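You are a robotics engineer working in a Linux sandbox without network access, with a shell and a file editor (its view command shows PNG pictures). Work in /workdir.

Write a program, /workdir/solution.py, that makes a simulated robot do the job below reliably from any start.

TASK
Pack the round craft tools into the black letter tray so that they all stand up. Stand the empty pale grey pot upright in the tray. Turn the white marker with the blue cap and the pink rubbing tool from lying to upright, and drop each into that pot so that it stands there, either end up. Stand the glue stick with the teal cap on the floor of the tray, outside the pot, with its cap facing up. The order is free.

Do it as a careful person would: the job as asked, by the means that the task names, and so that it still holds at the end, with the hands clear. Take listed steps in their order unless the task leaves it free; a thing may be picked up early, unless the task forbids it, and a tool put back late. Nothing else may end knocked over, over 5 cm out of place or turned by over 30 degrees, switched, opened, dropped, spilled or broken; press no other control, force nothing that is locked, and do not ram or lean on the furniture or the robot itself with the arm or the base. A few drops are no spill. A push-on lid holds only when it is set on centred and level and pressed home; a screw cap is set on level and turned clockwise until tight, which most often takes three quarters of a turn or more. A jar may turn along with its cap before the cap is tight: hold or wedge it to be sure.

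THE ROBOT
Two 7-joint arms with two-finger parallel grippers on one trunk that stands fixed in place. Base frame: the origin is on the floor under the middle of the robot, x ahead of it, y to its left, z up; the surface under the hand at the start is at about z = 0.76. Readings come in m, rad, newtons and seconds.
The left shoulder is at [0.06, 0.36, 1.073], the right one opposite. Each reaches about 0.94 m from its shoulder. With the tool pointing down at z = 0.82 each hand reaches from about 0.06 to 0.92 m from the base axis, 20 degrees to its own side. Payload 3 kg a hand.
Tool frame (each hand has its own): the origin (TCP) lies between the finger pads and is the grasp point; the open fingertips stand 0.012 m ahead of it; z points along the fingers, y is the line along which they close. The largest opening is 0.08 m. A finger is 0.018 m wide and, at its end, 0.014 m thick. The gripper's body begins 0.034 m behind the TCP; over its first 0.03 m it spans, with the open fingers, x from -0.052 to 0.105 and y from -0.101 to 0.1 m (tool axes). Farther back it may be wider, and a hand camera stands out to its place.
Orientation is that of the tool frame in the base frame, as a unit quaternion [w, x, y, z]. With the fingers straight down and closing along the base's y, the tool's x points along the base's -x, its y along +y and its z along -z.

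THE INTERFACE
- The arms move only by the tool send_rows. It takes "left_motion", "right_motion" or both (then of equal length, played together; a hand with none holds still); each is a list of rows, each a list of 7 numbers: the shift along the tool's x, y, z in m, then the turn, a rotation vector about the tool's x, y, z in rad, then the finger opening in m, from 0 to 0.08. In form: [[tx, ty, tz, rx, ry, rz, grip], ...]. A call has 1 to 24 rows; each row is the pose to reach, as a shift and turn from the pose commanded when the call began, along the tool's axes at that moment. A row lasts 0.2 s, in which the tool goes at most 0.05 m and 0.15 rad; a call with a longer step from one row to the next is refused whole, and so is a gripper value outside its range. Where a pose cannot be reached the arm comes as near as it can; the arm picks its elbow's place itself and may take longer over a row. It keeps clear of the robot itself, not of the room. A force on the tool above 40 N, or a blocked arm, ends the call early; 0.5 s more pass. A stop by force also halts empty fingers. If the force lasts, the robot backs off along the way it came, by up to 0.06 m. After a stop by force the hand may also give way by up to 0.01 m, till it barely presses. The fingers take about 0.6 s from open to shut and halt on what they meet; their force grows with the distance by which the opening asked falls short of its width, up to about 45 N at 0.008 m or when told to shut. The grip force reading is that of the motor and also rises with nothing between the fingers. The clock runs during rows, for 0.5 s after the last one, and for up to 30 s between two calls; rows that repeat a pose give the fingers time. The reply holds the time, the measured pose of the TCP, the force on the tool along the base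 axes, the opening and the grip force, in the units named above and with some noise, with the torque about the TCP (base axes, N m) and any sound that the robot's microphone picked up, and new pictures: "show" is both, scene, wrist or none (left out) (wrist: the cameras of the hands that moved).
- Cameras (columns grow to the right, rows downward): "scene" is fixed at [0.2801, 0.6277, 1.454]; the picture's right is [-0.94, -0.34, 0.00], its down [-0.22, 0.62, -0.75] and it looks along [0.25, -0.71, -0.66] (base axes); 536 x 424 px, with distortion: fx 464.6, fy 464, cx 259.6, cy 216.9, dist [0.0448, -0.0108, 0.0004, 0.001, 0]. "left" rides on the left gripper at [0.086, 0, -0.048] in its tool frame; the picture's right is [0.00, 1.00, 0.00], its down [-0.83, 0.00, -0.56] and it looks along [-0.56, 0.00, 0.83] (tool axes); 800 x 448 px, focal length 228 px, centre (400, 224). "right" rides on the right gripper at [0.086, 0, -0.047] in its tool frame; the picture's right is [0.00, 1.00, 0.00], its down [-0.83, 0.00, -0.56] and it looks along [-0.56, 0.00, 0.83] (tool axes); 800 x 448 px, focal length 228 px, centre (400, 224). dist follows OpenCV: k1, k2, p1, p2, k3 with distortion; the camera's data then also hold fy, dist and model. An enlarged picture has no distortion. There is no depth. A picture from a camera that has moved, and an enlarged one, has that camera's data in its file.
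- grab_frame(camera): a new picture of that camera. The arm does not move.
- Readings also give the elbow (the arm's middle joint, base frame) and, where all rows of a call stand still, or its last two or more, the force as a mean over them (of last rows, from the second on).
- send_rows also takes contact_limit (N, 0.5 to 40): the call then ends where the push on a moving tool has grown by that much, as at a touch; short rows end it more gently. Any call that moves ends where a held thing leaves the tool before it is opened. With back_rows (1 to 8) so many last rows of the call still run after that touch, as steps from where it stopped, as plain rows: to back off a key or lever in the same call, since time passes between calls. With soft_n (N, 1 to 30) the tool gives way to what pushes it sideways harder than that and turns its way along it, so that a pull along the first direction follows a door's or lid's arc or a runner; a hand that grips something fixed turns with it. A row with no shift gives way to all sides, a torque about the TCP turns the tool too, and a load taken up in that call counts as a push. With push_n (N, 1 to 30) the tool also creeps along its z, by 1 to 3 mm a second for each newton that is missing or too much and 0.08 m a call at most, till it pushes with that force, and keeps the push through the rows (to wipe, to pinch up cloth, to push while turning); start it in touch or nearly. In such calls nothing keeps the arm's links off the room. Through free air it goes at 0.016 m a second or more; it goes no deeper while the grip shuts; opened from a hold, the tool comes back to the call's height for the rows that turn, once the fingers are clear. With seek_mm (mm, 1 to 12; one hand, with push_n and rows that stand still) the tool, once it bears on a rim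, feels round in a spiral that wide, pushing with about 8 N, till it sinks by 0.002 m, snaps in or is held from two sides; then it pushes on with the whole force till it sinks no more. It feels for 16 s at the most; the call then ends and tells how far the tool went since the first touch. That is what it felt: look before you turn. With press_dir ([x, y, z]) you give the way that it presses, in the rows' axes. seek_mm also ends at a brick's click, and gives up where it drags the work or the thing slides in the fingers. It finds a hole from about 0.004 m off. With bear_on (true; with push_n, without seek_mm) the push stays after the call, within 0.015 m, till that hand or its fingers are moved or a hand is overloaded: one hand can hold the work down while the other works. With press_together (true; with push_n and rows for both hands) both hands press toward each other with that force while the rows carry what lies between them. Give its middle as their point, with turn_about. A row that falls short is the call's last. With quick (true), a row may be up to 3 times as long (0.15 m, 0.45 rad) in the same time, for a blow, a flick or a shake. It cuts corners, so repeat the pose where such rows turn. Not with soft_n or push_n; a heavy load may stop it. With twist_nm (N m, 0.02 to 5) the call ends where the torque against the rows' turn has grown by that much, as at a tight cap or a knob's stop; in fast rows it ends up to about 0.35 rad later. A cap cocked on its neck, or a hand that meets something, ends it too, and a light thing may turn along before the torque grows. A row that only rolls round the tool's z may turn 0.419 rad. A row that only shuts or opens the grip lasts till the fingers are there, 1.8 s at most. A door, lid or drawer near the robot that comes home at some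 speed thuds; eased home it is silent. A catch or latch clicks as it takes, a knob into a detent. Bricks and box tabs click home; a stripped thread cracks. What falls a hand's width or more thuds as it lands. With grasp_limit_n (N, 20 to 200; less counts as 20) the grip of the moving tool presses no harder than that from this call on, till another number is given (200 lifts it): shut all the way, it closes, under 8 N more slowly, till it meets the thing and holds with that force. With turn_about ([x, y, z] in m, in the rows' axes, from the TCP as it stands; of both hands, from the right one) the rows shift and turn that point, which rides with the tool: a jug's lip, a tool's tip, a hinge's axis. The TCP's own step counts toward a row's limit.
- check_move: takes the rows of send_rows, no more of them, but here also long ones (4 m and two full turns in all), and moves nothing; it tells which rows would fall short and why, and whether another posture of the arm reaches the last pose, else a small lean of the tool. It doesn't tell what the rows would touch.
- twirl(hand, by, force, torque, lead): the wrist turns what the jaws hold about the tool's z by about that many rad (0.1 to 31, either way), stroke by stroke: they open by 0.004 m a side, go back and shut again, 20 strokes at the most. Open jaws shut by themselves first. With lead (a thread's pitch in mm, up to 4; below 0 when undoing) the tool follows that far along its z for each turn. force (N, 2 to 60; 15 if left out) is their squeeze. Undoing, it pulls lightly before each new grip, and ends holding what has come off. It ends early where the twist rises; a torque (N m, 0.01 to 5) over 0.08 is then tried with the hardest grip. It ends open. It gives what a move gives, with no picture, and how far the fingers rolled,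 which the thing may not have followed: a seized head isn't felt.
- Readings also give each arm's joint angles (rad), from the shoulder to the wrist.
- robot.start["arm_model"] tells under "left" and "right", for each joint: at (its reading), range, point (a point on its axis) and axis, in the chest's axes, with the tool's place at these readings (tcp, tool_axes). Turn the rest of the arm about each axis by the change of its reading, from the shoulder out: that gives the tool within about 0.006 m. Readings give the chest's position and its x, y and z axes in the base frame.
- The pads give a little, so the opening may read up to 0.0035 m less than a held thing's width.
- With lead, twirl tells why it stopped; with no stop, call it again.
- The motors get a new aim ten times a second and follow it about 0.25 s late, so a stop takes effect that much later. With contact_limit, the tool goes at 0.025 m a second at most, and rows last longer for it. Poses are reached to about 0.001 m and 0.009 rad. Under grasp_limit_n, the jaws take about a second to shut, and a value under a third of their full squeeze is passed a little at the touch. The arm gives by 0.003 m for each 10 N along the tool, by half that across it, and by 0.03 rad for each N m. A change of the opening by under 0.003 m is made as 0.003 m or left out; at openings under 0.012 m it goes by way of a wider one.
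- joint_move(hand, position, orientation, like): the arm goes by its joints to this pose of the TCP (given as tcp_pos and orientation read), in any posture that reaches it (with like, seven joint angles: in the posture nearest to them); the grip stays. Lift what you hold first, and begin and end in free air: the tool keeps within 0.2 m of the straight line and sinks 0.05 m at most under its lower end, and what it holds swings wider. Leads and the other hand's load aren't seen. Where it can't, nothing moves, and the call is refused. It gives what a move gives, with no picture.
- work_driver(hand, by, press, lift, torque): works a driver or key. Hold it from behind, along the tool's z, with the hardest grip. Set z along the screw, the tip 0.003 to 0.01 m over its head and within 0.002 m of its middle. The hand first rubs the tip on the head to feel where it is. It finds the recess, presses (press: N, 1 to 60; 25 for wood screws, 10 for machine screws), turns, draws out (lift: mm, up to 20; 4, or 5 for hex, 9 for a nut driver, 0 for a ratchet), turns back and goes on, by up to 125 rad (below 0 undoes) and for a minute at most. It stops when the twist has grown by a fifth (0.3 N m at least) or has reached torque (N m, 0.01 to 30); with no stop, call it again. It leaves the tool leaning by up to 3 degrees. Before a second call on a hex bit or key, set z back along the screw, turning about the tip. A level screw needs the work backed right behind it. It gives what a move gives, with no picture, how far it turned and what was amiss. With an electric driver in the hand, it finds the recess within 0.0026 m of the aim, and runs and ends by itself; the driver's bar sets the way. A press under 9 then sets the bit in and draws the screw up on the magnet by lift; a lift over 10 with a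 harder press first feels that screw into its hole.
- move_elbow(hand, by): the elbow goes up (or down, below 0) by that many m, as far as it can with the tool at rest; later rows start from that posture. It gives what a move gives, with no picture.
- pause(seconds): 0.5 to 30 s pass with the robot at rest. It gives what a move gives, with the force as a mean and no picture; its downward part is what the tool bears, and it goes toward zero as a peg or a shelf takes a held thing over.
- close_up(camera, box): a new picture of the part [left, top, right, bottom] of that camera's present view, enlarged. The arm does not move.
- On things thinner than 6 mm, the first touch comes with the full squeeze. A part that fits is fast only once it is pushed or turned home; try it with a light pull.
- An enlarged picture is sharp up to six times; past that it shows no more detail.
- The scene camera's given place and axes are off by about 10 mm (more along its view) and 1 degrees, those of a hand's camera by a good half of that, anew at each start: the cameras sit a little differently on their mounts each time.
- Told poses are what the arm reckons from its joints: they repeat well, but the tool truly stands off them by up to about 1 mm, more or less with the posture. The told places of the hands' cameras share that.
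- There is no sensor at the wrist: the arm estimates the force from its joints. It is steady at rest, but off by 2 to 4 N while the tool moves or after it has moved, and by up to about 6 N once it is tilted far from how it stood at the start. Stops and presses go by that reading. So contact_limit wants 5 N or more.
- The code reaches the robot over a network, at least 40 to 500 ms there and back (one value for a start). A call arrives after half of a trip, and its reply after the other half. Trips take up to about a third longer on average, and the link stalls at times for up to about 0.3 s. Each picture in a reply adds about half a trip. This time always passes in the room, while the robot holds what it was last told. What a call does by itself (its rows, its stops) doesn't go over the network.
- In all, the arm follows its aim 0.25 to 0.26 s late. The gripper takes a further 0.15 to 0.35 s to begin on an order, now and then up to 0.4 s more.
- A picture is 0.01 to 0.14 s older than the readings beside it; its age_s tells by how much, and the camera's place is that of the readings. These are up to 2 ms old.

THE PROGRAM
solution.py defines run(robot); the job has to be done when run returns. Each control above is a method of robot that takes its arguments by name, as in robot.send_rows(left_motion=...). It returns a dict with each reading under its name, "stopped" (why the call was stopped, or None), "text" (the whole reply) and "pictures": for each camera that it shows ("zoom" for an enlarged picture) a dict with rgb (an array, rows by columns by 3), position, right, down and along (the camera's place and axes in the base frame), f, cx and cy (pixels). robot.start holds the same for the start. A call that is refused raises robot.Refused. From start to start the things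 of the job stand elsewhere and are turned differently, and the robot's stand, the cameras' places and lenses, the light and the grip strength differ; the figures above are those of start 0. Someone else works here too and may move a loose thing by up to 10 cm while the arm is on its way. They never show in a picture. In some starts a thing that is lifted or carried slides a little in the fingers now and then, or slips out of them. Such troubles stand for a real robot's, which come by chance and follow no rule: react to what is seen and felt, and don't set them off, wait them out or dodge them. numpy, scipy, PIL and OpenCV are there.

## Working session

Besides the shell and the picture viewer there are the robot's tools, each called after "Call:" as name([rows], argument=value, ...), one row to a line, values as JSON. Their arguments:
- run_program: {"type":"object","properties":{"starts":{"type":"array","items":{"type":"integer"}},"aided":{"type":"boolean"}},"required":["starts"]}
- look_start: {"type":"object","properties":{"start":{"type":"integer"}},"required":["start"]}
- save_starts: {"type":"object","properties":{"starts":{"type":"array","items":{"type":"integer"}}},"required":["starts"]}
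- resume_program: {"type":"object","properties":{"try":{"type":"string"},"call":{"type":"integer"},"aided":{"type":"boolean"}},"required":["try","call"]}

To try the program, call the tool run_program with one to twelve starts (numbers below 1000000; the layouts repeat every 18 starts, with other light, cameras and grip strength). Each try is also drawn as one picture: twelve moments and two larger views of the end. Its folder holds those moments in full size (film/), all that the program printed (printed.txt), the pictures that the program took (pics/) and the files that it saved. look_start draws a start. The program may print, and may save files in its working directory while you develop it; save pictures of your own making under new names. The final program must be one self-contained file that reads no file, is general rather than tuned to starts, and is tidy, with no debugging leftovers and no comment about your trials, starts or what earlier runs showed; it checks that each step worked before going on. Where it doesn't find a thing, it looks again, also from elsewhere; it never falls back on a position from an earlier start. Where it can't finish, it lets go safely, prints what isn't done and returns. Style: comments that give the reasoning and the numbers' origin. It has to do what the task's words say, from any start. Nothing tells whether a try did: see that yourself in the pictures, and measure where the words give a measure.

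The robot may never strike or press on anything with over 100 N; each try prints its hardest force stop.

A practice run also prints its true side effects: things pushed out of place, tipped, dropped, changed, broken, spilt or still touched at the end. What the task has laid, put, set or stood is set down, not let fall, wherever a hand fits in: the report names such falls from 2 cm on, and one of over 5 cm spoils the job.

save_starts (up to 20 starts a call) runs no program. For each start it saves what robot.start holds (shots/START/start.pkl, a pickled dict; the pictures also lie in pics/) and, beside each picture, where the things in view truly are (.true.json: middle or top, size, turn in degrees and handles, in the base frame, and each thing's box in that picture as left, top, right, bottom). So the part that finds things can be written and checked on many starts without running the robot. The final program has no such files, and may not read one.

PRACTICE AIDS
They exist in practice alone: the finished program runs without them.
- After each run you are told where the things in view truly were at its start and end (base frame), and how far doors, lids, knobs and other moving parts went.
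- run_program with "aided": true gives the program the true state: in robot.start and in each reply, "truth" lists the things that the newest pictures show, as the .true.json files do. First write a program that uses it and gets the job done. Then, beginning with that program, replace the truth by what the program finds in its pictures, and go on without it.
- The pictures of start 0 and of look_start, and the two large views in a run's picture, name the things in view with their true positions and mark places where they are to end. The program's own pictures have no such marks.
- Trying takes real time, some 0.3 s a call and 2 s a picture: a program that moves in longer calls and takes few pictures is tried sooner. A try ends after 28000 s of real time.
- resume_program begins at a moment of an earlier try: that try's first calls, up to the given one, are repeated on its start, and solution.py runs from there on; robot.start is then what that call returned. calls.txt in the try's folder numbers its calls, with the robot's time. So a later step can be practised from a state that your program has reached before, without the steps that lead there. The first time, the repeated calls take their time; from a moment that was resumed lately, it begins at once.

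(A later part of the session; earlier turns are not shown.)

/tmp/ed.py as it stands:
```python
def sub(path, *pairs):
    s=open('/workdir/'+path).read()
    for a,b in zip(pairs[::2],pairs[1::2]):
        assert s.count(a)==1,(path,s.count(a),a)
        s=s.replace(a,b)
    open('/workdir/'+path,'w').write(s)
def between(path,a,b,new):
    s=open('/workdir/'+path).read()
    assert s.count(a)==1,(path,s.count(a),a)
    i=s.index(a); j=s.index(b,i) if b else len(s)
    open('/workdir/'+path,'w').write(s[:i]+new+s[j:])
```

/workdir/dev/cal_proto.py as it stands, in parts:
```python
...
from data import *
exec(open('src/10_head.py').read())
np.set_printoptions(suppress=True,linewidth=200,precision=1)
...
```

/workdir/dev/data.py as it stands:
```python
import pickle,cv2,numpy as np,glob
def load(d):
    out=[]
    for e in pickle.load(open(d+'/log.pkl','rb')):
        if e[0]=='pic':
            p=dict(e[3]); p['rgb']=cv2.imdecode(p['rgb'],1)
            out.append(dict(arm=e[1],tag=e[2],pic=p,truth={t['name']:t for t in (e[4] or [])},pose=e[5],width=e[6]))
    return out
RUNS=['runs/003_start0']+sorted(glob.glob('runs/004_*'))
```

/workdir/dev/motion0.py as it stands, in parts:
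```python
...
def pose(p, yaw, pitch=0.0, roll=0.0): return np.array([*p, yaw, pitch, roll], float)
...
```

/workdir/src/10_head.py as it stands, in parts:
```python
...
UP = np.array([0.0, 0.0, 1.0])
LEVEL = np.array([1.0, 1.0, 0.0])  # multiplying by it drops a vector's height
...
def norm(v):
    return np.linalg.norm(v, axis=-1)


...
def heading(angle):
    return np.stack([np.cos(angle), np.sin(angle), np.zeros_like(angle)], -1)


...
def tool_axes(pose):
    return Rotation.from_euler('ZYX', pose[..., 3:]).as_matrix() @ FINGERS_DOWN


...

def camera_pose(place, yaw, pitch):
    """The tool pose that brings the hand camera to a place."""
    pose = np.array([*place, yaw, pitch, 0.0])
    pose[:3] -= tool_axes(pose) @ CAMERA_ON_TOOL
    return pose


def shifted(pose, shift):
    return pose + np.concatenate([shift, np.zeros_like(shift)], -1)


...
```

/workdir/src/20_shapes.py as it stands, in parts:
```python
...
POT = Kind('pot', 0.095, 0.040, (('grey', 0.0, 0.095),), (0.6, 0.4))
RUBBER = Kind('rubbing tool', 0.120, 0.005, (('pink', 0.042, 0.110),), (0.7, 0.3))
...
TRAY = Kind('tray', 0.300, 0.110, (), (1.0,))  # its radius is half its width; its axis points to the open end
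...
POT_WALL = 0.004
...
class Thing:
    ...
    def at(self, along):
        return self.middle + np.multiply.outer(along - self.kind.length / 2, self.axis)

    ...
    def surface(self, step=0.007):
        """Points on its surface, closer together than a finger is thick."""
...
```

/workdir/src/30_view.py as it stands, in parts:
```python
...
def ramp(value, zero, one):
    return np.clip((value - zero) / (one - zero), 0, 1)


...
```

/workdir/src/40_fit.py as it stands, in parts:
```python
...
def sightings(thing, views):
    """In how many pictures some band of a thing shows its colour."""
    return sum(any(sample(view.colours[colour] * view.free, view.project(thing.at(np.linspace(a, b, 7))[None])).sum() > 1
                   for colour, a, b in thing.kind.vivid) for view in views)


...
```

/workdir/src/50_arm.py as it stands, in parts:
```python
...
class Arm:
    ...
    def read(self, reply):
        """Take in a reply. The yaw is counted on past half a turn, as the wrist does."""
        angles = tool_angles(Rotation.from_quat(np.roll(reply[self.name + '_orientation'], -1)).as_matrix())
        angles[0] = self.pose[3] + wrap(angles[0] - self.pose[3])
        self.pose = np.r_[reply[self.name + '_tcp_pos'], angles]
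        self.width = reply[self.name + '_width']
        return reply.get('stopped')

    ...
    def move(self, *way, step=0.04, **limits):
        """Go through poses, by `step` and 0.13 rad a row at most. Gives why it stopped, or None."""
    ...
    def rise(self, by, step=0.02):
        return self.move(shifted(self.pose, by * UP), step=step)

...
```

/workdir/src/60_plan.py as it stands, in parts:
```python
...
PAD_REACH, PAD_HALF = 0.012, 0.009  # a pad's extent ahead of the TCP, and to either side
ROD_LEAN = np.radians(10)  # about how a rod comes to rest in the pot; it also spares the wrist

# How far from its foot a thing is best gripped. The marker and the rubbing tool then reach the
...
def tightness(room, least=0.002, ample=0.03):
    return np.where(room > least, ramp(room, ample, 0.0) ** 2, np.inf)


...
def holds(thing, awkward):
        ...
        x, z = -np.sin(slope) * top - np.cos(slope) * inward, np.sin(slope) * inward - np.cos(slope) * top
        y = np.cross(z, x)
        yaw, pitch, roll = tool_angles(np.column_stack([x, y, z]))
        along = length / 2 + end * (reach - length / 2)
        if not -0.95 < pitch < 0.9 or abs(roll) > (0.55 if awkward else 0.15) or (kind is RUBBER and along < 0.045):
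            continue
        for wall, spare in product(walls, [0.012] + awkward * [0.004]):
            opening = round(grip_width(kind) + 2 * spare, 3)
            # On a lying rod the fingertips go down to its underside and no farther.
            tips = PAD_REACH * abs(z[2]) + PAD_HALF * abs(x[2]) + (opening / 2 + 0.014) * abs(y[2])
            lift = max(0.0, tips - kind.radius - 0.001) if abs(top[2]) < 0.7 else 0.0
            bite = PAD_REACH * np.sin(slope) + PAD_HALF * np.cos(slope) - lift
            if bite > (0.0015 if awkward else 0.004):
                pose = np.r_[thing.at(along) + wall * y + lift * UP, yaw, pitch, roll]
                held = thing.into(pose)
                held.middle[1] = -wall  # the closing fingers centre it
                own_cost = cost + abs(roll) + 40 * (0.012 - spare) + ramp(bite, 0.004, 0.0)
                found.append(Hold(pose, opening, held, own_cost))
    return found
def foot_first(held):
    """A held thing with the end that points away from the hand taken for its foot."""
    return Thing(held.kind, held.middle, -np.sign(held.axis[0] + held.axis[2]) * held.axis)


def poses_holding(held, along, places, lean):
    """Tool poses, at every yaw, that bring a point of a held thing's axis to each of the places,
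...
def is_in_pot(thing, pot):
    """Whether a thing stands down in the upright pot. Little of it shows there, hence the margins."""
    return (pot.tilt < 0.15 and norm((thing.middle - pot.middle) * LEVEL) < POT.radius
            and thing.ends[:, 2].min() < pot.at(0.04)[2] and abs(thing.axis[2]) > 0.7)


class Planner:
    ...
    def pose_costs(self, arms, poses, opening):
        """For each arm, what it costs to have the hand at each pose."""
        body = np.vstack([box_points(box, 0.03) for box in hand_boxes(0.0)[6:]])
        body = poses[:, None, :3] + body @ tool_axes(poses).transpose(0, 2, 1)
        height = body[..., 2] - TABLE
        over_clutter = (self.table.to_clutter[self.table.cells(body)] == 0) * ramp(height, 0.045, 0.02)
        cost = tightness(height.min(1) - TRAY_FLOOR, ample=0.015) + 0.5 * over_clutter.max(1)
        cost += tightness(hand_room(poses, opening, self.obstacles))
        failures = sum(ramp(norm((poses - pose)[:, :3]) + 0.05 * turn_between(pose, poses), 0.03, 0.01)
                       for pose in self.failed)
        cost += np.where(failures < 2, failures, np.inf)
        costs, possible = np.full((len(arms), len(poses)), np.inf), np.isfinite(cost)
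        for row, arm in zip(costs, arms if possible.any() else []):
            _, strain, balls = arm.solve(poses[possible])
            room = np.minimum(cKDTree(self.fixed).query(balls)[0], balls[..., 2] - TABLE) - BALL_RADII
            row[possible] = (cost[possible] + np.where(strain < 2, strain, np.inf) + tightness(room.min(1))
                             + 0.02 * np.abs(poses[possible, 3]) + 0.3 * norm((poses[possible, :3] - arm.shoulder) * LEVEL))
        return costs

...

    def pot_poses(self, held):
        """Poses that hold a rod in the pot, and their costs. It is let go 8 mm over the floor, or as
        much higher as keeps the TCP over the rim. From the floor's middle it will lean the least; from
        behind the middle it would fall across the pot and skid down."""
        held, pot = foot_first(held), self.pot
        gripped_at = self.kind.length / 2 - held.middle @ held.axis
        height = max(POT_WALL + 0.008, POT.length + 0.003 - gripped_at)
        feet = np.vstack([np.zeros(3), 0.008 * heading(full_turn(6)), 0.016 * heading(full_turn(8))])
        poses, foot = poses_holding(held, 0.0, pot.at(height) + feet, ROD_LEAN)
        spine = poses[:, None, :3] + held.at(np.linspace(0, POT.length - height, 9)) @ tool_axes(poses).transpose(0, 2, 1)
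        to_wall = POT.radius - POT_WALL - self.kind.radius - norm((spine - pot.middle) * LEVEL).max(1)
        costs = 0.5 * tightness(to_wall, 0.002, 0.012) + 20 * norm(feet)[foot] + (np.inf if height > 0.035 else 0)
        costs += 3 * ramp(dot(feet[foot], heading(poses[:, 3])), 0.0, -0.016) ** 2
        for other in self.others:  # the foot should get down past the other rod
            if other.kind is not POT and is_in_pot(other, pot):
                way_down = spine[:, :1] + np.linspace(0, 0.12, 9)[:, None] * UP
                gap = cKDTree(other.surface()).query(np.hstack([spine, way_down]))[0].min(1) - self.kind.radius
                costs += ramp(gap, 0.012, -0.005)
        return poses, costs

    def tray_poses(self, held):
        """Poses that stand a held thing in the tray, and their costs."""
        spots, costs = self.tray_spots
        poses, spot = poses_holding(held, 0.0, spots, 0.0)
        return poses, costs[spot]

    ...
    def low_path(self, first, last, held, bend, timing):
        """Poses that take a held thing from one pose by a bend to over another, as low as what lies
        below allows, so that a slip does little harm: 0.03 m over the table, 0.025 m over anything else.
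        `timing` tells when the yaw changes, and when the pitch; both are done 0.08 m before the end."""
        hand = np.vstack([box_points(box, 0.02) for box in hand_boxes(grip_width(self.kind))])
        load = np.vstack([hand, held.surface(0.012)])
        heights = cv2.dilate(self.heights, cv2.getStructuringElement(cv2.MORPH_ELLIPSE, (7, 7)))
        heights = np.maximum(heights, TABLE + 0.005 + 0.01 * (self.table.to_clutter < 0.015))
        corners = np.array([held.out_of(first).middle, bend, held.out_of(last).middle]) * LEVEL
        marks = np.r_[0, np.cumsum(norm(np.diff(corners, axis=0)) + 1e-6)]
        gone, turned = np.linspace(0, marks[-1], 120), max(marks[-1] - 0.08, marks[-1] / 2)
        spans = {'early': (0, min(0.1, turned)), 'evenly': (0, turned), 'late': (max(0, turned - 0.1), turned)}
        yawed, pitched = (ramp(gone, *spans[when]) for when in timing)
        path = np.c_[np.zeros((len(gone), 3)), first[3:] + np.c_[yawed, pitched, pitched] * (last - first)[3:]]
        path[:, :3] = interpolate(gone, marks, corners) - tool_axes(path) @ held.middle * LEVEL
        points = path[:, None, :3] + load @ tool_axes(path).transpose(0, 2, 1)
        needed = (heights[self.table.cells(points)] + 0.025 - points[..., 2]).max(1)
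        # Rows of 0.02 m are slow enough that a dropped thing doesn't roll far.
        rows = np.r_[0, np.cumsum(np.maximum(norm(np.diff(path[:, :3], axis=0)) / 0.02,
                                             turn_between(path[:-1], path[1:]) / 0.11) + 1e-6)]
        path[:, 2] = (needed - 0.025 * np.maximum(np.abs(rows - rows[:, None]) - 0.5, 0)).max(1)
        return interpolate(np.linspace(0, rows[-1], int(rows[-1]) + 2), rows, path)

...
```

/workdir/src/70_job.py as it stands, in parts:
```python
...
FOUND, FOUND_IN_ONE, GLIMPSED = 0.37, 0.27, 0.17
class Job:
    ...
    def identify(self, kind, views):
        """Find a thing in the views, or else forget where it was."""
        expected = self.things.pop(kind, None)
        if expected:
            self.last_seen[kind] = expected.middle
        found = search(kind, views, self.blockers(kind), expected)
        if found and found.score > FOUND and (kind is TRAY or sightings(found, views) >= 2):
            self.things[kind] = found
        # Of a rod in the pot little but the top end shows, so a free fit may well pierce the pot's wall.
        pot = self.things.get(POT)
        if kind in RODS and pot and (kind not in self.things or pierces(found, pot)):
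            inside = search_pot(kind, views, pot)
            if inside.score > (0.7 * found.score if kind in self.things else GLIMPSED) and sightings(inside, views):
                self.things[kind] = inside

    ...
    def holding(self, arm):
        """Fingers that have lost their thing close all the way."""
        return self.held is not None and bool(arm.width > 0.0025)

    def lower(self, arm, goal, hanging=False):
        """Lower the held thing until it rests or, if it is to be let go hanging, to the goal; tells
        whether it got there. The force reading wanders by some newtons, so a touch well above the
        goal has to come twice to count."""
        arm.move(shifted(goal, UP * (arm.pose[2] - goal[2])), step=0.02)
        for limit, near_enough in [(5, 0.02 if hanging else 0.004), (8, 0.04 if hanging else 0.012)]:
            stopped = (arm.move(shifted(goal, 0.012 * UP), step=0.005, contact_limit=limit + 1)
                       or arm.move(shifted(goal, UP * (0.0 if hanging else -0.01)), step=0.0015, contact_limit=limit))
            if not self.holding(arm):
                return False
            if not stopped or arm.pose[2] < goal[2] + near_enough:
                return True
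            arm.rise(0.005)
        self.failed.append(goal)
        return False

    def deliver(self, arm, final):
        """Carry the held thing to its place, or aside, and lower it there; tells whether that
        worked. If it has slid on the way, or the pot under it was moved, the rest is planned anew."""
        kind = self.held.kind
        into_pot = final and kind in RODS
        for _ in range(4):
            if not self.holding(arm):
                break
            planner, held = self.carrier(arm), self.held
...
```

```bash
cd /workdir && cat dev/trace.py dev/pot_test.py dev/leans.py dev/ed.py dev/brief.py; ls runs | tail -30; grep -n "to_tall = " src/60_plan.py | cat -A | head
```

```text
# ---- development tracing
import pickle as _pk, time as _tm, traceback as _tb
_LOG, _OUT, _S = [], [], dict(truth={}, tag='', clock=0, job=None)
_N = {'pot':'brush pot','rubbing tool':'burnisher','marker':'marker pen','glue stick':'glue stick','tray':'letter tray'}
np.set_printoptions(suppress=True, linewidth=200, precision=3)
def _say(*a): _OUT.append(f"{_S['clock']:6.1f} " + ' '.join(str(x) for x in a))
def _desc(t):
    if t is None: return 'None'
    tr = _S['truth'].get(_N[t.kind.name]); s = f'{t.kind.name[:3]} {t.middle} tilt {np.degrees(t.tilt):.0f} yaw {np.degrees(bearing(t.axis)):.0f} sc {t.score:.2f}'
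    if tr: s += f" ERR {((t.middle - tr['centre']) * 1000).round().astype(int)[:2 if t.kind is TRAY else 3]} tilt {tr['tilt']} z {tr['foot_top_z']}"
    return s
def _wrap(owner, name, after=None, tag=False):
    f = owner[name] if isinstance(owner, dict) else getattr(owner, name)
    def g(*a, **k):
        old = _S['tag']
        if tag: _S['tag'] = name
        t = _tm.process_time(); r = f(*a, **k); _S['dt'] = round(_tm.process_time() - t, 1); _S['tag'] = old
        if after: after(r, *a, **k)
        return r
    if isinstance(owner, dict): owner[name] = g
    else: setattr(owner, name, g)
def _look(self):
    o = self.robot.grab_frame(camera=self.name); p = o['pictures'][self.name]
    for t in o.get('truth') or []: _S['truth'][t['name']] = t
    q = dict(p); q['rgb'] = cv2.imencode('.png', p['rgb'])[1]
    _LOG.append(('pic', self.name, _S['tag'], q, o.get('truth'), self.pose.copy(), self.width))
    return View(p, self.camera, self.pose, self.width)
Arm.look = _look
_n = lambda: len(_LOG) - 1
def _rd(r, self, reply): _S['clock'] = reply['clock']; _S['reply'] = reply
_wrap(Arm, 'read', _rd)
_wrap(Arm, 'move', lambda r, a, *w, **k: r and _say('  STOP', r[:70], 'short by', (a.pose - w[-1]), k, _S['reply'][a.name + '_wrist_force'], _S['reply'][a.name + '_joint angles'] if 'short' in r else ''))
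_wrap(Arm, 'grip', lambda r, a, w: w == 0 and _say('  grip', a.width, r))
_wrap(Arm, 'swing', lambda r, a, g: r and _say('  swing stop', r, g))
_wrap(globals(), 'calibrate', lambda r, c, v: _say('cal', r, c.mount * 1000))
_wrap(globals(), 'search', lambda r, k, v, *a: _say(f'  #{_n()} search', _desc(r), 'seen', r and k is not TRAY and sightings(r, v)))
_wrap(globals(), 'search_pot', lambda r, k, v, *a: _say(f'  #{_n()} potsearch', _desc(r), 'seen', sightings(r, v)))
_wrap(globals(), 'track', lambda r, t, *a, **k: t.kind is TRAY and r.distance_to(t) > 0.012 and r.score > .27 and _say(f'  #{_n()} TRAY', _desc(r)))
_rc = Job.recheck
def _recheck(t, v, b, s):
    r = _rc(t, v, b, s); a, w = evidence(t.kind, t.middle, t.axis, [v], b)
    _say(f'  #{_n()} track', _desc(r) if r else 'GONE', 'was %.2f/%.2f' % (a[0], w[0])); return r
Job.recheck = staticmethod(_recheck)
_wrap(globals(), 'measure_in_hand', lambda r, h, v, *a: _say(f'  #{_n()} inhand d', ((r.middle - h.middle) * 1000).round(), round(norm(r.axis - h.axis), 2), _desc(r.out_of(v.pose))))
_wrap(Planner, 'choose', lambda r, p, *a, **k: _say('CHOOSE' if k.get('final') else 'ASIDE', p.kind.name, _S['dt'], 's', r and (r[0].name, r[1].pose, float(r[1].opening), round(float(r[1].cost), 2))))
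_wrap(Planner, 'carry_path', lambda r, p, arm, held, goal: _say('  carry', len(r), 'top', r[:, 2].max().round(3), 'goal', goal))
_wrap(Job, 'sweep', tag=True); _wrap(Job, 'approach', tag=True); _wrap(Job, 'pick', lambda r, *a: r is None and _say('  PICK FAILED'))
_wrap(Planner, 'nudge', lambda r, p, *a: _say('NUDGE', p.kind.name, r and (r[0].name, *r[1:])))
_wrap(Job, 'inspect', lambda r, j, *a: _say('  done:', [k.name[:3] for k in ORDER if j.is_done(k)]), True)
_wrap(Job, 'deliver', lambda r, j, a, f: (not r or not f) and _say('  DELIVER', 'final' if f else 'aside', r), True)
_wrap(Job, 'lower', lambda r, j, a, g, **k: _say('  lower', r, round((a.pose - g)[2] * 1000, 1)))
_wrap(Job, 'find', lambda r, j, k: _say('FIND', k.name, k in j.things))
_wrap(Job, '__init__', lambda r, j, *a: _S.update(job=j))
_run = run
class _R:
    def __init__(s, r): s._r = r
    def __getattr__(s, n): return getattr(s._r, n)
    def joint_move(s, **k):
        try: return s._r.joint_move(**k)
        except s._r.Refused as e: _say('  REFUSED', k['hand'], np.array(k['position']), str(e)[:110]); raise
def run(robot):
    try: _run(_R(robot))
    except Exception: print(_tb.format_exc()[-900:]); _say(_tb.format_exc())
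    finally:
        j = _S['job']; print('tries', list(j.tries.values()), 'cpu', round(_tm.process_time()), 'lean', [round(np.degrees(np.arccos(abs(j.things[k].axis[2])))) for k in RODS if k in j.things])
        _LOG.append(('cams', {a.name: (a.camera.mount, a.camera.table_colour) for a in j.arms}, {k: v for k, v in robot.start.items() if k != 'pictures'}))
        _pk.dump(_LOG, open('log.pkl', 'wb')); open('out.txt', 'w').write('\n'.join(_OUT) + '\n')
exec(open('dev/off.py').read())
import os
# final inspection views of each run
if not os.path.exists('/tmp/potviews.pkl'):
    out=[]
    for d in sorted(glob.glob('runs/00[68]*')+glob.glob('runs/010*')):
        L=pickle.load(open(d+'/log.pkl','rb')); out.append((d,L[-5:])); del L
    pickle.dump(out,open('/tmp/potviews.pkl','wb'))
for d,L in pickle.load(open('/tmp/potviews.pkl','rb')):
    pickle.dump(L,open('/tmp/log.pkl','wb')); V=log_views('/tmp'); tr={}
    for v in V: tr.update(v.truth)
    t=tr['letter tray']; tray=Thing(TRAY,np.r_[t['centre'][:2],TABLE],heading(np.radians(t['yaw']-90.)))
    pot=search(POT,V,[tray],Thing(POT,np.array(tr['brush pot']['centre']),UP)); s=d[5:]
    for k in RODS:
        t=tr.get(NAMES[k.name])
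        if not t or t['centre'][2]<.8: continue
        a=search(k,V,[tray,pot]); b=search_pot(k,V,pot)
        s+=f" | z {t['centre'][2]:.3f} "+' '.join(f"e{norm(x.middle-t['centre'])*1000:3.0f} s{x.score:.2f} l{np.degrees(np.arccos(abs(x.axis[2]))):2.0f}" for x in (a,b))
    print(s)
"""true rest of the rods in the pot after each look: height of the middle, and offset from the pot's axis along/across the release lean"""
import sys,glob,pickle,numpy as np
for d in sorted(sum((glob.glob(p) for p in sys.argv[1:]),[])):
    L=pickle.load(open(d+'/log.pkl','rb')); out={'burnisher':[],'marker pen':[]}; yaw={}; last=None
    for e in [e for e in L if len(e)==7]:
        tr={t['name']:t for t in e[4] or []}
        if e[2]=='deliver': last=e[5]
        if e[2]!='inspect' or 'brush pot' not in tr: continue
        for n in out:
            if n in tr:
                o=np.array(tr[n]['centre'])-tr['brush pot']['centre']
                if np.hypot(*o[:2])<.04 and tr[n]['centre'][2]>.8:
                    y=yaw.setdefault(n,last[3]); c,s=np.cos(y),np.sin(y)
                    r=(round((tr[n]['foot_top_z'][1]-.76)*1000),round((o[0]*c+o[1]*s)*1000),round((o[1]*c-o[0]*s)*1000))
                    if not out[n] or np.abs(np.subtract(r,out[n][-1])).max()>2: out[n].append(r)
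    print(d[5:],*(f'{n[:3]} '+'>'.join('%d(%d,%d)'%r for r in v) for n,v in out.items()))
def sub(path, *pairs):
    s=open('/workdir/'+path).read()
    for a,b in zip(pairs[::2],pairs[1::2]):
        assert s.count(a)==1,(path,s.count(a),a)
        s=s.replace(a,b)
    open('/workdir/'+path,'w').write(s)
def between(path,a,b,new):
    s=open('/workdir/'+path).read()
    assert s.count(a)==1,(path,s.count(a),a)
    i=s.index(a); j=s.index(b,i) if b else len(s)
    open('/workdir/'+path,'w').write(s[:i]+new+s[j:])
"""print the notable lines of out.txt"""
import sys,re
for d in sys.argv[1:]:
    print('==',d); last=None
    for l in open(d+'/out.txt'):
        l=re.sub(r' +',' ',l.rstrip()).replace('[ ','[').replace(' ]',']').replace('array',''); l=re.sub(r'(?<![0-9])0\.','.',l)
        m=re.search(r'sc ([-\d.]+) ERR \[([^\]]*)\]',l)
        if m:
            e=max(abs(int(x)) for x in m.group(2).split()); sc=float(m.group(1))
            if e<(8 if ' rub ' in l else 5) and sc>(0.42 if 'search' in l else 0.29) and not re.search(r'inhand d \[[^\]]*\] \.(0[1-9]|[1-9])',l): continue
        elif (m:=re.search(r'sc ([-\d.]+)',l)):
            if float(m.group(1))>(0.42 if 'search' in l else 0.29) and not re.search(r'inhand d \[[^\]]*\] \.(0[1-9]|[1-9])',l): continue
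        if re.search(r'cal True| carry |target \[\. \. \.\] \[\.[4-9]|lower True -?[0-3]?\.| grip .0(0[4-69]|1[0,5-9]|2[234])',l): continue
        if 'STOP' in l and 'force on the tool' in l and re.search(r"'step': .0015",l): continue
        if 'swing stop' in l and last and 'STOP' in last: continue
        if 'fell short' in l and last and 'fell short' in last: continue
        if re.search(r'(CHOOSE|ASIDE).*None|grip .0 None|DELIVER aside False|track tra.*sc .[0-2]',l): continue
        if 'left the tool' in l: l=l.split('STOP')[0]+'SLIP'
        if 'DELIVER' in l and last and ('SLIP' in last or 'DELIVER' in last) and 'False' in l: continue
        if 'done:' in l: print('   ',l.split('done:')[1].replace("'",''),end='\n') if False else None; continue
        l=re.sub(r' [\d.]+ s ',' ',l) if 'CHOOSE' in l else l
        last=l; print(l[:170])
007_start24
007_start26
008_start34
008_start35
008_start39
008_start40
008_start41
008_start44
009_start35
010_start42
010_start57
010_start58
010_start59
010_start62
011_start46
011_start47
011_start48
011_start75
012_start49
012_start50
012_start51
012_start52
012_start53
012_start54
012_start55
012_start56
012_start60
012_start61
012_start63
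012_start76
145:        to_tall = table.distance_to(self.heights > TABLE + 0.03) - kind.radius$
```

```bash
cd /workdir && d=$(ls -d runs/012*53*); ls $d; grep -n "" $d/out.txt | sed -n 1,80p | cut -c1-220
```

```text
calls.txt
film
film.png
log.pkl
out.txt
pics
printed.txt
solution.py
1:  41.5 cal True [  0.668   1.132  -5.886  -5.986   3.    -10.295]
2:  41.5 cal True [-0.612  0.312  6.199 -7.2   -1.328 -1.629]
3:  41.5   #9 search tra [ 0.39  -0.267  0.76 ] tilt 90 yaw -98 sc 0.59 ERR [0 2] tilt 0 z [0.76, 0.825] seen False
4:  41.5   #9 search pot [ 0.433 -0.023  0.807] tilt 0 yaw 0 sc 0.61 ERR [1 0 0] tilt 0 z [0.76, 0.855] seen 5
5:  41.5   #9 search rub [0.717 0.083 0.77 ] tilt 85 yaw -140 sc 0.80 ERR [-2  5 -2] tilt 3 z [0.764, 0.78] seen 10
6:  41.5   #9 search mar [0.383 0.196 0.769] tilt 90 yaw 119 sc 0.69 ERR [ 0 -1  0] tilt 0 z [0.76, 0.778] seen 4
7:  41.5   #9 search glu [0.512 0.121 0.809] tilt 0 yaw 0 sc 0.66 ERR [1 0 1] tilt 0 z [0.76, 0.857] seen 6
8:  41.5 CHOOSE pot 1.2 s ('left', array([ 0.433, -0.061,  0.841, -0.   ,  0.   ,  0.   ]), 0.029, 0.0)
9:  72.7   #10 track pot [ 0.433 -0.023  0.807] tilt 0 yaw 0 sc 0.48 ERR [1 0 0] tilt 0 z [0.76, 0.855] was 0.70/1.00
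10:  77.1   #11 track pot [ 0.433 -0.023  0.807] tilt 0 yaw 0 sc 0.48 ERR [1 0 0] tilt 0 z [0.76, 0.855] was 0.55/0.85
11:  80.1   #12 track pot [ 0.433 -0.023  0.807] tilt 0 yaw 0 sc 0.48 ERR [1 0 0] tilt 0 z [0.76, 0.855] was 0.50/0.78
12:  84.0   grip 0.0059 None
13:  85.6   #13 inhand d [ 0.  0. -1.] 0.0 pot [ 0.432 -0.022  0.838] tilt 0 yaw 45 sc 0.39 ERR [0 2 1] tilt 0 z [0.789, 0.885]
14:  85.6   carry 10 top 0.929 goal [ 0.409 -0.238  0.843  0.     0.     0.   ]
15:  89.1   #14 inhand d [0. 0. 0.] 0.0 pot [ 0.411 -0.2    0.885] tilt 0 yaw 180 sc 0.43 ERR [1 1 1] tilt 1 z [0.835, 0.932]
16:  97.0   STOP stopped in row 10 (left hand): the force on the tool changed by as muc short by [ 0.    -0.     0.011  0.006  0.004  0.004] {'step': 0.0015, 'contact_limit': 5} [0.4, 0.9, -1.4] 
17:  97.0   lower True 1.3
18: 113.2   #18 search pot [ 0.41  -0.201  0.811] tilt 0 yaw 0 sc 0.74 ERR [0 0 0] tilt 0 z [0.764, 0.859] seen 4
19: 113.2   done: ['pot']
20: 113.2 CHOOSE rubbing tool 0.6 s ('left', array([ 0.7  ,  0.069,  0.781, -2.443,  0.556,  0.   ]), 0.034, 0.05)
21: 122.9   #19 track rub [0.717 0.084 0.77 ] tilt 85 yaw -140 sc 0.62 ERR [-2  6 -2] tilt 3 z [0.764, 0.78] was 0.90/1.00
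22: 127.2   #20 track rub [0.717 0.084 0.77 ] tilt 85 yaw -140 sc 0.62 ERR [-2  6 -2] tilt 3 z [0.764, 0.78] was 0.92/1.00
23: 130.1   #21 track rub [0.717 0.084 0.77 ] tilt 85 yaw -141 sc 0.59 ERR [-2  6 -2] tilt 3 z [0.764, 0.78] was 0.88/1.00
24: 134.2   grip 0.0098 None
25: 135.8   #22 inhand d [-2. -0. -5.] 0.14 rub [0.714 0.081 0.803] tilt 93 yaw -140 sc 0.50 ERR [-4  3  1] tilt 3 z [0.793, 0.81]
26: 135.8   carry 32 top 0.962 goal [ 0.409 -0.205  0.862 -1.833 -0.89   0.   ]
27: 144.8   #23 inhand d [0. 0. 0.] 0.0 rub [ 0.408 -0.21   0.936] tilt 10 yaw -105 sc 0.48 ERR [-5  2  2] tilt 86 z [0.873, 0.994]
28: 144.8   #23 track pot [ 0.41  -0.2    0.811] tilt 0 yaw 0 sc 0.43 ERR [0 1 0] tilt 0 z [0.764, 0.859] was 0.44/0.60
29: 153.0   lower True -0.0
30: 170.7   #27 search pot [ 0.41  -0.202  0.811] tilt 0 yaw 0 sc 0.71 ERR [ 0 -1  0] tilt 0 z [0.764, 0.859] seen 3
31: 170.7   #27 search rub [ 0.401 -0.221  0.823] tilt 13 yaw -115 sc 0.54 ERR [-5  0 -4] tilt 77 z [0.766, 0.888] seen 4
32: 170.7   #27 potsearch rub [ 0.401 -0.221  0.824] tilt 14 yaw -113 sc 0.54 ERR [-5  0 -3] tilt 77 z [0.766, 0.888] seen 4
33: 170.7   done: ['pot', 'rub']
34: 170.7 CHOOSE marker 0.6 s ('left', array([ 0.36 ,  0.236,  0.774,  2.079,  0.649, -0.   ]), 0.042, 0.05)
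35: 184.9   #28 track mar [0.383 0.197 0.769] tilt 90 yaw 119 sc 0.57 ERR [0 0 0] tilt 0 z [0.76, 0.778] was 0.85/1.00
36: 189.4   #29 track mar [0.382 0.197 0.769] tilt 90 yaw 119 sc 0.52 ERR [-1  0  0] tilt 0 z [0.76, 0.778] was 0.77/1.00
37: 192.4   #30 track mar [0.382 0.197 0.769] tilt 90 yaw 120 sc 0.49 ERR [-1  0  0] tilt 0 z [0.76, 0.778] was 0.72/1.00
38: 195.0   STOP stopped in row 5 (left hand): the force on the tool passed its limit a short by [0.    0.002 0.002 0.005 0.001 0.006] {'step': 0.0015, 'contact_limit': 6} [-0.9, 2.1, 0.9] 
39: 197.6   grip 0.0192 None
40: 199.2   #31 inhand d [0. 0. 0.] 0.0 mar [0.383 0.197 0.799] tilt 90 yaw 120 sc 0.42 ERR [0 0 0] tilt 1 z [0.79, 0.808]
41: 199.2   carry 58 top 1.0 goal [ 0.398 -0.186  0.89  -3.142 -0.75   0.   ]
42: 203.3   STOP stopped in row 13 (left hand): the held thing left the tool; the comma short by [ 0.035  0.343 -0.13   3.95   1.397  0.004] {'step': 0.035} [-1.4, 1.5, -0.7] 
43: 203.3   DELIVER final False
44: 203.3   DELIVER aside False
45: 221.1   #35 search mar [0.398 0.13  0.769] tilt 90 yaw 55 sc 0.76 ERR [-1  1  0] tilt 0 z [0.76, 0.778] seen 4
46: 221.1   #35 search glu [0.511 0.122 0.808] tilt 0 yaw 0 sc 0.68 ERR [0 1 0] tilt 0 z [0.76, 0.857] seen 4
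47: 221.1   done: ['pot', 'rub']
48: 221.1 CHOOSE marker 0.7 s ('left', array([ 0.372,  0.093,  0.774, -2.175,  0.653,  0.   ]), 0.042, 0.05)
49: 231.9   #36 track mar [0.398 0.13  0.769] tilt 90 yaw 55 sc 0.76 ERR [-1  1  0] tilt 0 z [0.76, 0.778] was 0.85/1.00
50: 236.4   #37 track mar [0.399 0.131 0.769] tilt 90 yaw 55 sc 0.50 ERR [0 2 0] tilt 0 z [0.76, 0.778] was 0.74/1.00
51: 239.4   #38 track mar [0.398 0.13  0.769] tilt 90 yaw 56 sc 0.48 ERR [-1  1  0] tilt 0 z [0.76, 0.778] was 0.70/1.00
52: 242.3   STOP stopped in row 5 (left hand): the force on the tool changed by as much short by [-0.    -0.     0.002  0.     0.001  0.01 ] {'step': 0.0015, 'contact_limit': 6} [0.7, 0.5, 1.5] 
53: 245.2   grip 0.0157 None
54: 246.8   #39 inhand d [-0. -0. -0.] 0.0 mar [0.398 0.131 0.799] tilt 90 yaw 55 sc 0.46 ERR [-1  2  0] tilt 0 z [0.79, 0.808]
55: 246.8   carry 25 top 0.998 goal [ 0.399 -0.186  0.888 -3.142 -0.75   0.   ]
56: 254.5   #40 inhand d [0. 0. 0.] 0.0 mar [ 0.4   -0.185  0.95 ] tilt 170 yaw 1 sc 0.37 ERR [1 1 0] tilt 80 z [0.882, 1.018]
57: 254.5   #40 track pot [ 0.41  -0.201  0.811] tilt 0 yaw 0 sc 0.30 ERR [0 0 0] tilt 0 z [0.764, 0.859] was 0.24/0.42
58: 263.5   lower True 0.4
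59: 283.4   #44 search pot [ 0.409 -0.201  0.811] tilt 0 yaw 0 sc 0.65 ERR [-1  0  0] tilt 0 z [0.764, 0.859] seen 3
60: 283.4   #44 search rub [ 0.401 -0.22   0.824] tilt 13 yaw -121 sc 0.45 ERR [-5  1 -3] tilt 77 z [0.766, 0.888] seen 3
61: 283.4   #44 potsearch rub [ 0.401 -0.22   0.825] tilt 14 yaw -121 sc 0.46 ERR [-5  1 -2] tilt 77 z [0.766, 0.888] seen 3
62: 283.4   #44 search mar [ 0.39  -0.202  0.832] tilt 160 yaw 42 sc 0.40 ERR [-2  2 -1] tilt 76 z [0.765, 0.901] seen 4
63: 283.4   #44 potsearch mar [ 0.39  -0.202  0.833] tilt 161 yaw 43 sc 0.42 ERR [-2  2  0] tilt 76 z [0.765, 0.901] seen 4
64: 283.4   done: ['pot', 'rub', 'mar']
65: 283.4 CHOOSE glue stick 1.2 s ('left', array([ 0.511,  0.122,  0.842, -0.698,  0.   ,  0.   ]), 0.048, 0.0)
66: 295.4   #45 track glu [0.511 0.121 0.808] tilt 0 yaw 0 sc 0.53 ERR [0 0 0] tilt 0 z [0.76, 0.857] was 0.78/1.00
67: 299.7   #46 track glu [0.511 0.121 0.808] tilt 0 yaw 0 sc 0.53 ERR [0 0 0] tilt 0 z [0.76, 0.857] was 0.78/1.00
68: 302.7   #47 track glu [0.511 0.121 0.808] tilt 0 yaw 0 sc 0.50 ERR [0 0 0] tilt 0 z [0.76, 0.857] was 0.75/1.00
69: 307.2   grip 0.0238 None
70: 308.8   #48 inhand d [0. 0. 1.] 0.0 glu [0.511 0.121 0.837] tilt 0 yaw -137 sc 0.36 ERR [ 0  0 -1] tilt 0 z [0.79, 0.887]
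71: 308.8   carry 30 top 0.934 goal [ 0.395 -0.325  0.848 -0.785  0.     0.   ]
72: 313.5   STOP stopped in row 15 (left hand): the held thing left the tool; the comma short by [ 0.194  0.181  0.001  0.038 -0.     0.004] {'step': 0.035} [0.1, 1.7, 0.2] 
73: 313.5   DELIVER final False
74: 313.5   DELIVER aside False
75: 334.0   #52 search pot [ 0.407 -0.203  0.809] tilt 0 yaw 0 sc 0.48 ERR [-3 -2 -2] tilt 0 z [0.764, 0.859] seen 1
76: 334.0   #52 search glu [ 0.591 -0.071  0.772] tilt 90 yaw 75 sc 0.70 ERR [ 0  0 -1] tilt 90 z [0.76, 0.785] seen 4
77: 334.0   done: []
78: 348.8   #56 search pot [ 0.41  -0.202  0.811] tilt 0 yaw 0 sc 0.68 ERR [ 0 -1  0] tilt 0 z [0.764, 0.859] seen 3
79: 348.8   #56 search rub [ 0.401 -0.222  0.823] tilt 13 yaw -122 sc 0.52 ERR [-5 -1 -4] tilt 77 z [0.766, 0.888] seen 4
80: 348.8   #56 potsearch rub [ 0.399 -0.225  0.825] tilt 7 yaw -132 sc 0.51 ERR [-7 -4 -2] tilt 77 z [0.766, 0.888] seen 4
```

```bash
cd /workdir && d=runs/012_start53; cat $d/printed.txt | head; grep -n " 19[0-9]\.\| 20[0-1]\." $d/calls.txt | cut -c1-400; head -3 $d/calls.txt | cut -c1-300; grep -h "passed its limit" runs/*/out.txt | cut -c1-250; echo; grep -h "STOP.*'step': 0.0015, 'contact_limit': 6" runs/01*/out.txt | sed 's/.*short by//' | cut -c1-150
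```

```text
All four things stand in the tray.
tries [2, 1, 2, 4] cpu 69 lean [16, 20]
93:93 192.4 s send_rows
94:94 192.7 s grab_frame
95:95 195.0 s send_rows
96:96 196.1 s send_rows
97:97 197.6 s send_rows
98:98 199.2 s send_rows
99:99 199.5 s grab_frame
1 3.1 s joint_move
2 4.1 s send_rows
3 5.5 s joint_move
 898.2   grip 0.0161 stopped in row 1 (right hand): the force on the tool passed its limit at 40 N (the readings are from after the stop); the commanded pose is now the measured one
 195.0   STOP stopped in row 5 (left hand): the force on the tool passed its limit a short by [0.    0.002 0.002 0.005 0.001 0.006] {'step': 0.0015, 'contact_limit': 6} [-0.9, 2.1, 0.9] 

 [ 0.001  0.001  0.002 -0.003 -0.002 -0.001] {'step': 0.0015, 'contact_limit': 6} [1.3, 0.9, 0.0] 
 [-0.     0.001  0.002  0.     0.002  0.004] {'step': 0.0015, 'contact_limit': 6} [-1.8, -1.2, 0.6] 
 [0.    0.002 0.002 0.005 0.001 0.006] {'step': 0.0015, 'contact_limit': 6} [-0.9, 2.1, 0.9] 
 [-0.    -0.     0.002  0.     0.001  0.01 ] {'step': 0.0015, 'contact_limit': 6} [0.7, 0.5, 1.5] 
 [ 0.001  0.     0.001 -0.004  0.     0.001] {'step': 0.0015, 'contact_limit': 6} [-3.5, 2.3, 2.0] 
 [-0.     0.     0.002  0.004 -0.007 -0.   ] {'step': 0.0015, 'contact_limit': 6} [1.9, 0.0, 1.3] 
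```

```bash
cd /workdir && python - <<'E'
exec(open('dev/ed.py').read())
sub('src/60_plan.py',
"""            # On a lying rod the fingertips go down to its underside and no farther.
""","""            # On a lying rod the fingertips go down to its underside; their corners are rounded by 1 mm.
""",
"lift = max(0.0, tips - kind.radius - 0.001) if","lift = max(0.0, tips - max(kind.radius, RUBBER.radius + 0.001)) if",
"""ROD_LEAN = np.radians(10)  # about how a rod comes to rest in the pot; it also spares the wrist
""","""
# How a rod may be held in the pot: its foot's offset from the middle, toward its lean and square to
# that, and the lean. At 0.175 rad it is sure to tip that way, and has not far to go to the rim. The
# foot is never behind the middle, from where it would fall right across the pot and skid down.
STANCES = [(0.005, 0.0, 0.175), (0.0, 0.0, 0.175), (0.002, 0.008, 0.175), (0.0, 0.016, 0.175), (0.0, 0.020, 0.07)]
""")
between('src/60_plan.py','    def pot_poses(self, held):','    def tray_poses','''    def pot_poses(self, held):
        """Poses that hold a rod in the pot, and their costs. It is let go 5 mm over the floor, or as
        much higher as keeps the TCP over the rim."""
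        held, pot = foot_first(held), self.pot
        gripped_at = self.kind.length / 2 - held.middle @ held.axis
        height = max(POT_WALL + 0.005, POT.length + 0.003 - gripped_at)
        poses, costs = [], []
        for ahead, aside, lean in sorted({(a, side * b, lean) for a, b, lean in STANCES for side in (1, -1)}):
            centred = poses_holding(held, 0.0, pot.at(height)[None], lean)[0]
            poses += list(shifted(centred, ahead * heading(centred[:, 3]) + aside * heading(centred[:, 3] + np.pi / 2)))
            costs += [20 * (abs(aside) - ahead) + 0.1 if height < 0.035 else np.inf] * len(centred)
        poses = np.array(poses)
        spine = carried(held.at(np.linspace(0, POT.length - height, 9)), poses)
        to_wall = POT.radius - POT_WALL - self.kind.radius - norm((spine - pot.middle) * LEVEL).max(1)
        costs = costs + 0.5 * tightness(to_wall, 0.002, 0.012)
        for other in self.others:  # the foot has to get down past the other rod
            if other.kind is not POT and is_in_pot(other, pot):
                way_down = spine[:, :1] + np.linspace(0, 0.12, 9)[:, None] * UP
                gap = cKDTree(other.surface()).query(np.hstack([spine, way_down]))[0].min(1) - self.kind.radius
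                costs += 2 * ramp(gap, 0.008, -0.004)
        return poses, costs

''')
sub('src/60_plan.py',
"body = poses[:, None, :3] + body @ tool_axes(poses).transpose(0, 2, 1)","body = carried(body, poses)",
"points = path[:, None, :3] + load @ tool_axes(path).transpose(0, 2, 1)","points = carried(load, path)")
sub('src/10_head.py','''def camera_pose(''','''def carried(points, poses):
    """Where points of the tool frame are at each of many poses."""
    return poses[:, None, :3] + points @ tool_axes(poses).transpose(0, 2, 1)


def camera_pose(''')
between('src/70_job.py','    def lower(self','    def deliver','''    def lower(self, arm, goal, hanging=False):
        """Lower the held thing until it rests or, if it is to be let go hanging, to the goal; tells
        whether it got there. The force reading wanders by some newtons, so a touch well above the
        goal has to come twice to count."""
        over = shifted(goal, UP * (arm.pose[2] - goal[2]))
        arm.move(over, step=0.02)
        for limit, near_enough in [(5, 0.004), (8, 0.012)]:
            stopped = (arm.move(shifted(goal, 0.012 * UP), step=0.005, contact_limit=limit + 1)
                       or arm.move(shifted(goal, UP * (0.0 if hanging else -0.01)), step=0.0015, contact_limit=limit))
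            if not self.holding(arm):
                return False
            if not stopped or arm.pose[2] < goal[2] + near_enough:
                return True
            arm.rise(0.005)
        self.failed.append(goal)
        arm.move(over, step=0.01)
        return False

''')
sub('src/70_job.py',
"if found and found.score > FOUND and (kind is TRAY or sightings(found, views) >= 2):",
"if found and found.score > FOUND and (kind in (TRAY, POT) or sightings(found, views) >= 2):")
E
grep -h "lower True" runs/012*/out.txt | awk '{print $4}' | sort -n | tr '\n' ' '; echo; grep -h "search pot" runs/0[01]*/out.txt | grep -v potsearch | sed 's/.*sc \([-0-9.]*\) ERR \(\[[^]]*\]\).*seen \(.*\)/\1 \2 \3/' | sort -n | awk '$1<0.5' | tr -s ' ' | tr '\n' ';' | cut -c1-3000
```

```text
-1.6 -0.8 -0.6 -0.5 -0.4 -0.3 -0.3 -0.3 -0.3 -0.3 -0.2 -0.2 -0.2 -0.2 -0.2 -0.2 -0.1 -0.1 -0.1 -0.1 -0.1 -0.0 0.0 0.0 0.1 0.2 0.2 0.2 0.4 0.4 0.4 0.4 0.4 0.5 0.5 0.6 0.7 0.7 0.7 1.0 1.1 1.3 1.3 1.6 1.6 1.7 1.8 2.6 2.9 3.3 4.5 25.3 
0.46 [0 2 0] 4;0.48 [-3 -2 -2] 1;0.49 [-3 -1 1] 1;
```

```bash
cd /workdir && cat dev/off.py; grep "search" runs/012_start55/out.txt | tail -12 | cut -c1-160; python dev/leans.py 'runs/012*'
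```

```text
import sys,time; sys.path.insert(0,'dev')
from data import *
for f in sorted(glob.glob('src/[1-4]*.py')): exec(compile(open(f).read(),f,'exec'))
np.set_printoptions(suppress=True,linewidth=200,precision=3)
def views_of(d):
    CAL=pickle.load(open('dev/CAL.pkl','rb'))
    G=table_grid((.42,.66),(-.1,.5),.01)
    D=load(d)
    for arm in ['right','left']:
        c=Camera(); c.mount=CAL[d,arm][:6].copy()
        E=[e for e in D if e['arm']==arm]
        for e in E: e['view']=View(e['pic'],c,e['pose'],e['width'])
        V=[e['view'] for e in E]
        c.table_colour=np.median(np.vstack([sample(v.rgb.astype(np.float32),v.project(G))[sample(v.free,v.project(G))>0.99] for v in V[:5]]),0)
    return D
def tile(ims,cols,path='/tmp/a.png',w=None):
    w=w or 1600//cols
    ims=[cv2.resize(i,(w,w*i.shape[0]//i.shape[1]),interpolation=cv2.INTER_AREA) for i in ims]
    while len(ims)%cols: ims.append(ims[0]*0)
    cv2.imwrite(path,np.vstack([np.hstack(ims[i:i+cols]) for i in range(0,len(ims),cols)])[:,:,::-1])
def classes(v):
    im=np.repeat(v.rgb.mean(2,keepdims=True),3,2)*0.5
    for k,c in dict(white=(255,255,255),grey=(255,255,0),blue=(0,0,255),teal=(0,255,255),pink=(255,0,255)).items():
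        a=v.colours[k][...,None]; im=im*(1-a)+a*np.array(c)
    return (im*(0.5+0.5*v.free[...,None])).astype(np.uint8)
NAMES={'pot':'brush pot','rubbing tool':'burnisher','marker':'marker pen','glue stick':'glue stick','tray':'letter tray'}
def err(t,tr):
    c=np.array(tr['centre'])
    if t.kind is TRAY:
        return np.r_[(t.middle-c)[:2]*1000,np.degrees(wrap(bearing(t.axis)-np.radians(tr['yaw']-90)))].round(0)
    if t.kind in (POT,GLUE): return np.r_[(t.middle-c)*1000,np.degrees(t.tilt)-tr['tilt']].round(0)
    return np.r_[(t.middle-c)*1000,np.degrees(wrap(bearing(t.axis)-np.radians(tr['yaw'])))*np.sin(t.tilt)].round(0)
def draw(v,things):
    im=v.rgb.copy()
    for t in things:
        if t is None: continue
        if t.kind is TRAY:
            P=t.surface(0.01); P=P[(P[:,2]>TABLE+.06)|(P[:,2]<TABLE+.001)]
            for u in v.project(P):
                if np.abs(u).max()<2000: cv2.circle(im,tuple(u.round().astype(int)),1,(0,255,0),-1)
            continue
        for s0,s1 in [(0,t.kind.length)]+[b[1:] for b in t.kind.bands]+[(t.kind.length-1e-4,t.kind.length)]:
            u=v.project(silhouette(v,t.at(0.0)[None],t.axis[None],s0,s1,t.kind.radius))[0]
            if np.abs(u).max()<3000: cv2.polylines(im,[(u*16).round().astype(np.int32)],True,(255,0,0),1,cv2.LINE_AA,4)
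    return im
def log_views(d):
    L=pickle.load(open(d+'/log.pkl','rb')); C={}
    for a,(m,t) in L[-1][1].items():
        C[a]=Camera(); C[a].mount=m; C[a].table_colour=t
    out=[]
    for e in L[:-1]:
        p=dict(e[3]); p['rgb']=cv2.imdecode(p['rgb'],1)
        v=View(p,C[e[1]],e[5],e[6]); v.tag=e[2]; v.arm=e[1]; v.truth={t['name']:t for t in e[4] or []}; out.append(v)
    return out
 269.5   #50 search rub [ 0.511 -0.454  0.816] tilt 34 yaw -52 sc 0.60 ERR [-4  4  2] tilt 99 z [0.759, 0.87] seen 4
 269.5   #50 potsearch rub [ 0.512 -0.454  0.818] tilt 33 yaw -55 sc 0.59 ERR [-3  4  4] tilt 99 z [0.759, 0.87] seen 4
 269.5   #50 search mar [ 0.83  -0.424  0.819] tilt 122 yaw -41 sc 0.33 ERR [340   6 -49] tilt 80 z [0.8, 0.936] seen 2
 269.5   #50 potsearch mar [ 0.492 -0.436  0.836] tilt 167 yaw -69 sc 0.31 ERR [  2  -6 -32] tilt 80 z [0.8, 0.936] seen 3
 323.5   #59 search pot [ 0.508 -0.45   0.811] tilt 0 yaw 0 sc 0.68 ERR [-2  1  0] tilt 0 z [0.764, 0.859] seen 3
 323.5   #59 search glu [ 0.424 -0.53   0.812] tilt 0 yaw 0 sc 0.62 ERR [-2  1  0] tilt 0 z [0.764, 0.861] seen 4
 334.9   #63 search pot [ 0.508 -0.45   0.812] tilt 0 yaw 0 sc 0.67 ERR [-2  1  1] tilt 0 z [0.764, 0.859] seen 3
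 334.9   #63 search rub [ 0.511 -0.453  0.817] tilt 34 yaw -55 sc 0.58 ERR [-4  5  3] tilt 99 z [0.759, 0.87] seen 4
 334.9   #63 potsearch rub [ 0.512 -0.454  0.819] tilt 32 yaw -54 sc 0.58 ERR [-3  4  5] tilt 99 z [0.759, 0.87] seen 4
 334.9   #63 search mar [ 0.853 -0.457  0.806] tilt 56 yaw 156 sc 0.34 ERR [363 -27 -62] tilt 80 z [0.8, 0.936] seen 2
 334.9   #63 potsearch mar [ 0.492 -0.436  0.839] tilt 167 yaw -66 sc 0.34 ERR [  2  -6 -29] tilt 80 z [0.8, 0.936] seen 4
 334.9   #63 search glu [ 0.424 -0.531  0.812] tilt 0 yaw 0 sc 0.62 ERR [-2  0  0] tilt 0 z [0.764, 0.861] seen 4
012_start49 bur 125(23,4) mar 140(13,11)
012_start50 bur 127(19,2) mar 141(11,10)
012_start51 bur 126(22,6)>122(23,4)>126(21,8) mar 144(22,-1)>140(21,-3)>144(22,2)
012_start52 bur 125(17,0) mar 141(14,-6)
012_start53 bur 128(20,1) mar 141(18,3)
012_start54 bur 125(23,5) mar 140(13,-10)
012_start55 bur 108(5,1)>110(8,3) mar 176(28,7)
012_start56 bur 128(19,1) mar 142(15,-5)
012_start60 bur 126(22,3) mar 140(11,10)
012_start61 bur 129(17,-3) mar 142(18,0)
012_start63 bur 126(24,3) mar 139(13,10)
012_start76 bur 124(18,3)>127(24,3) mar 144(11,0)
```

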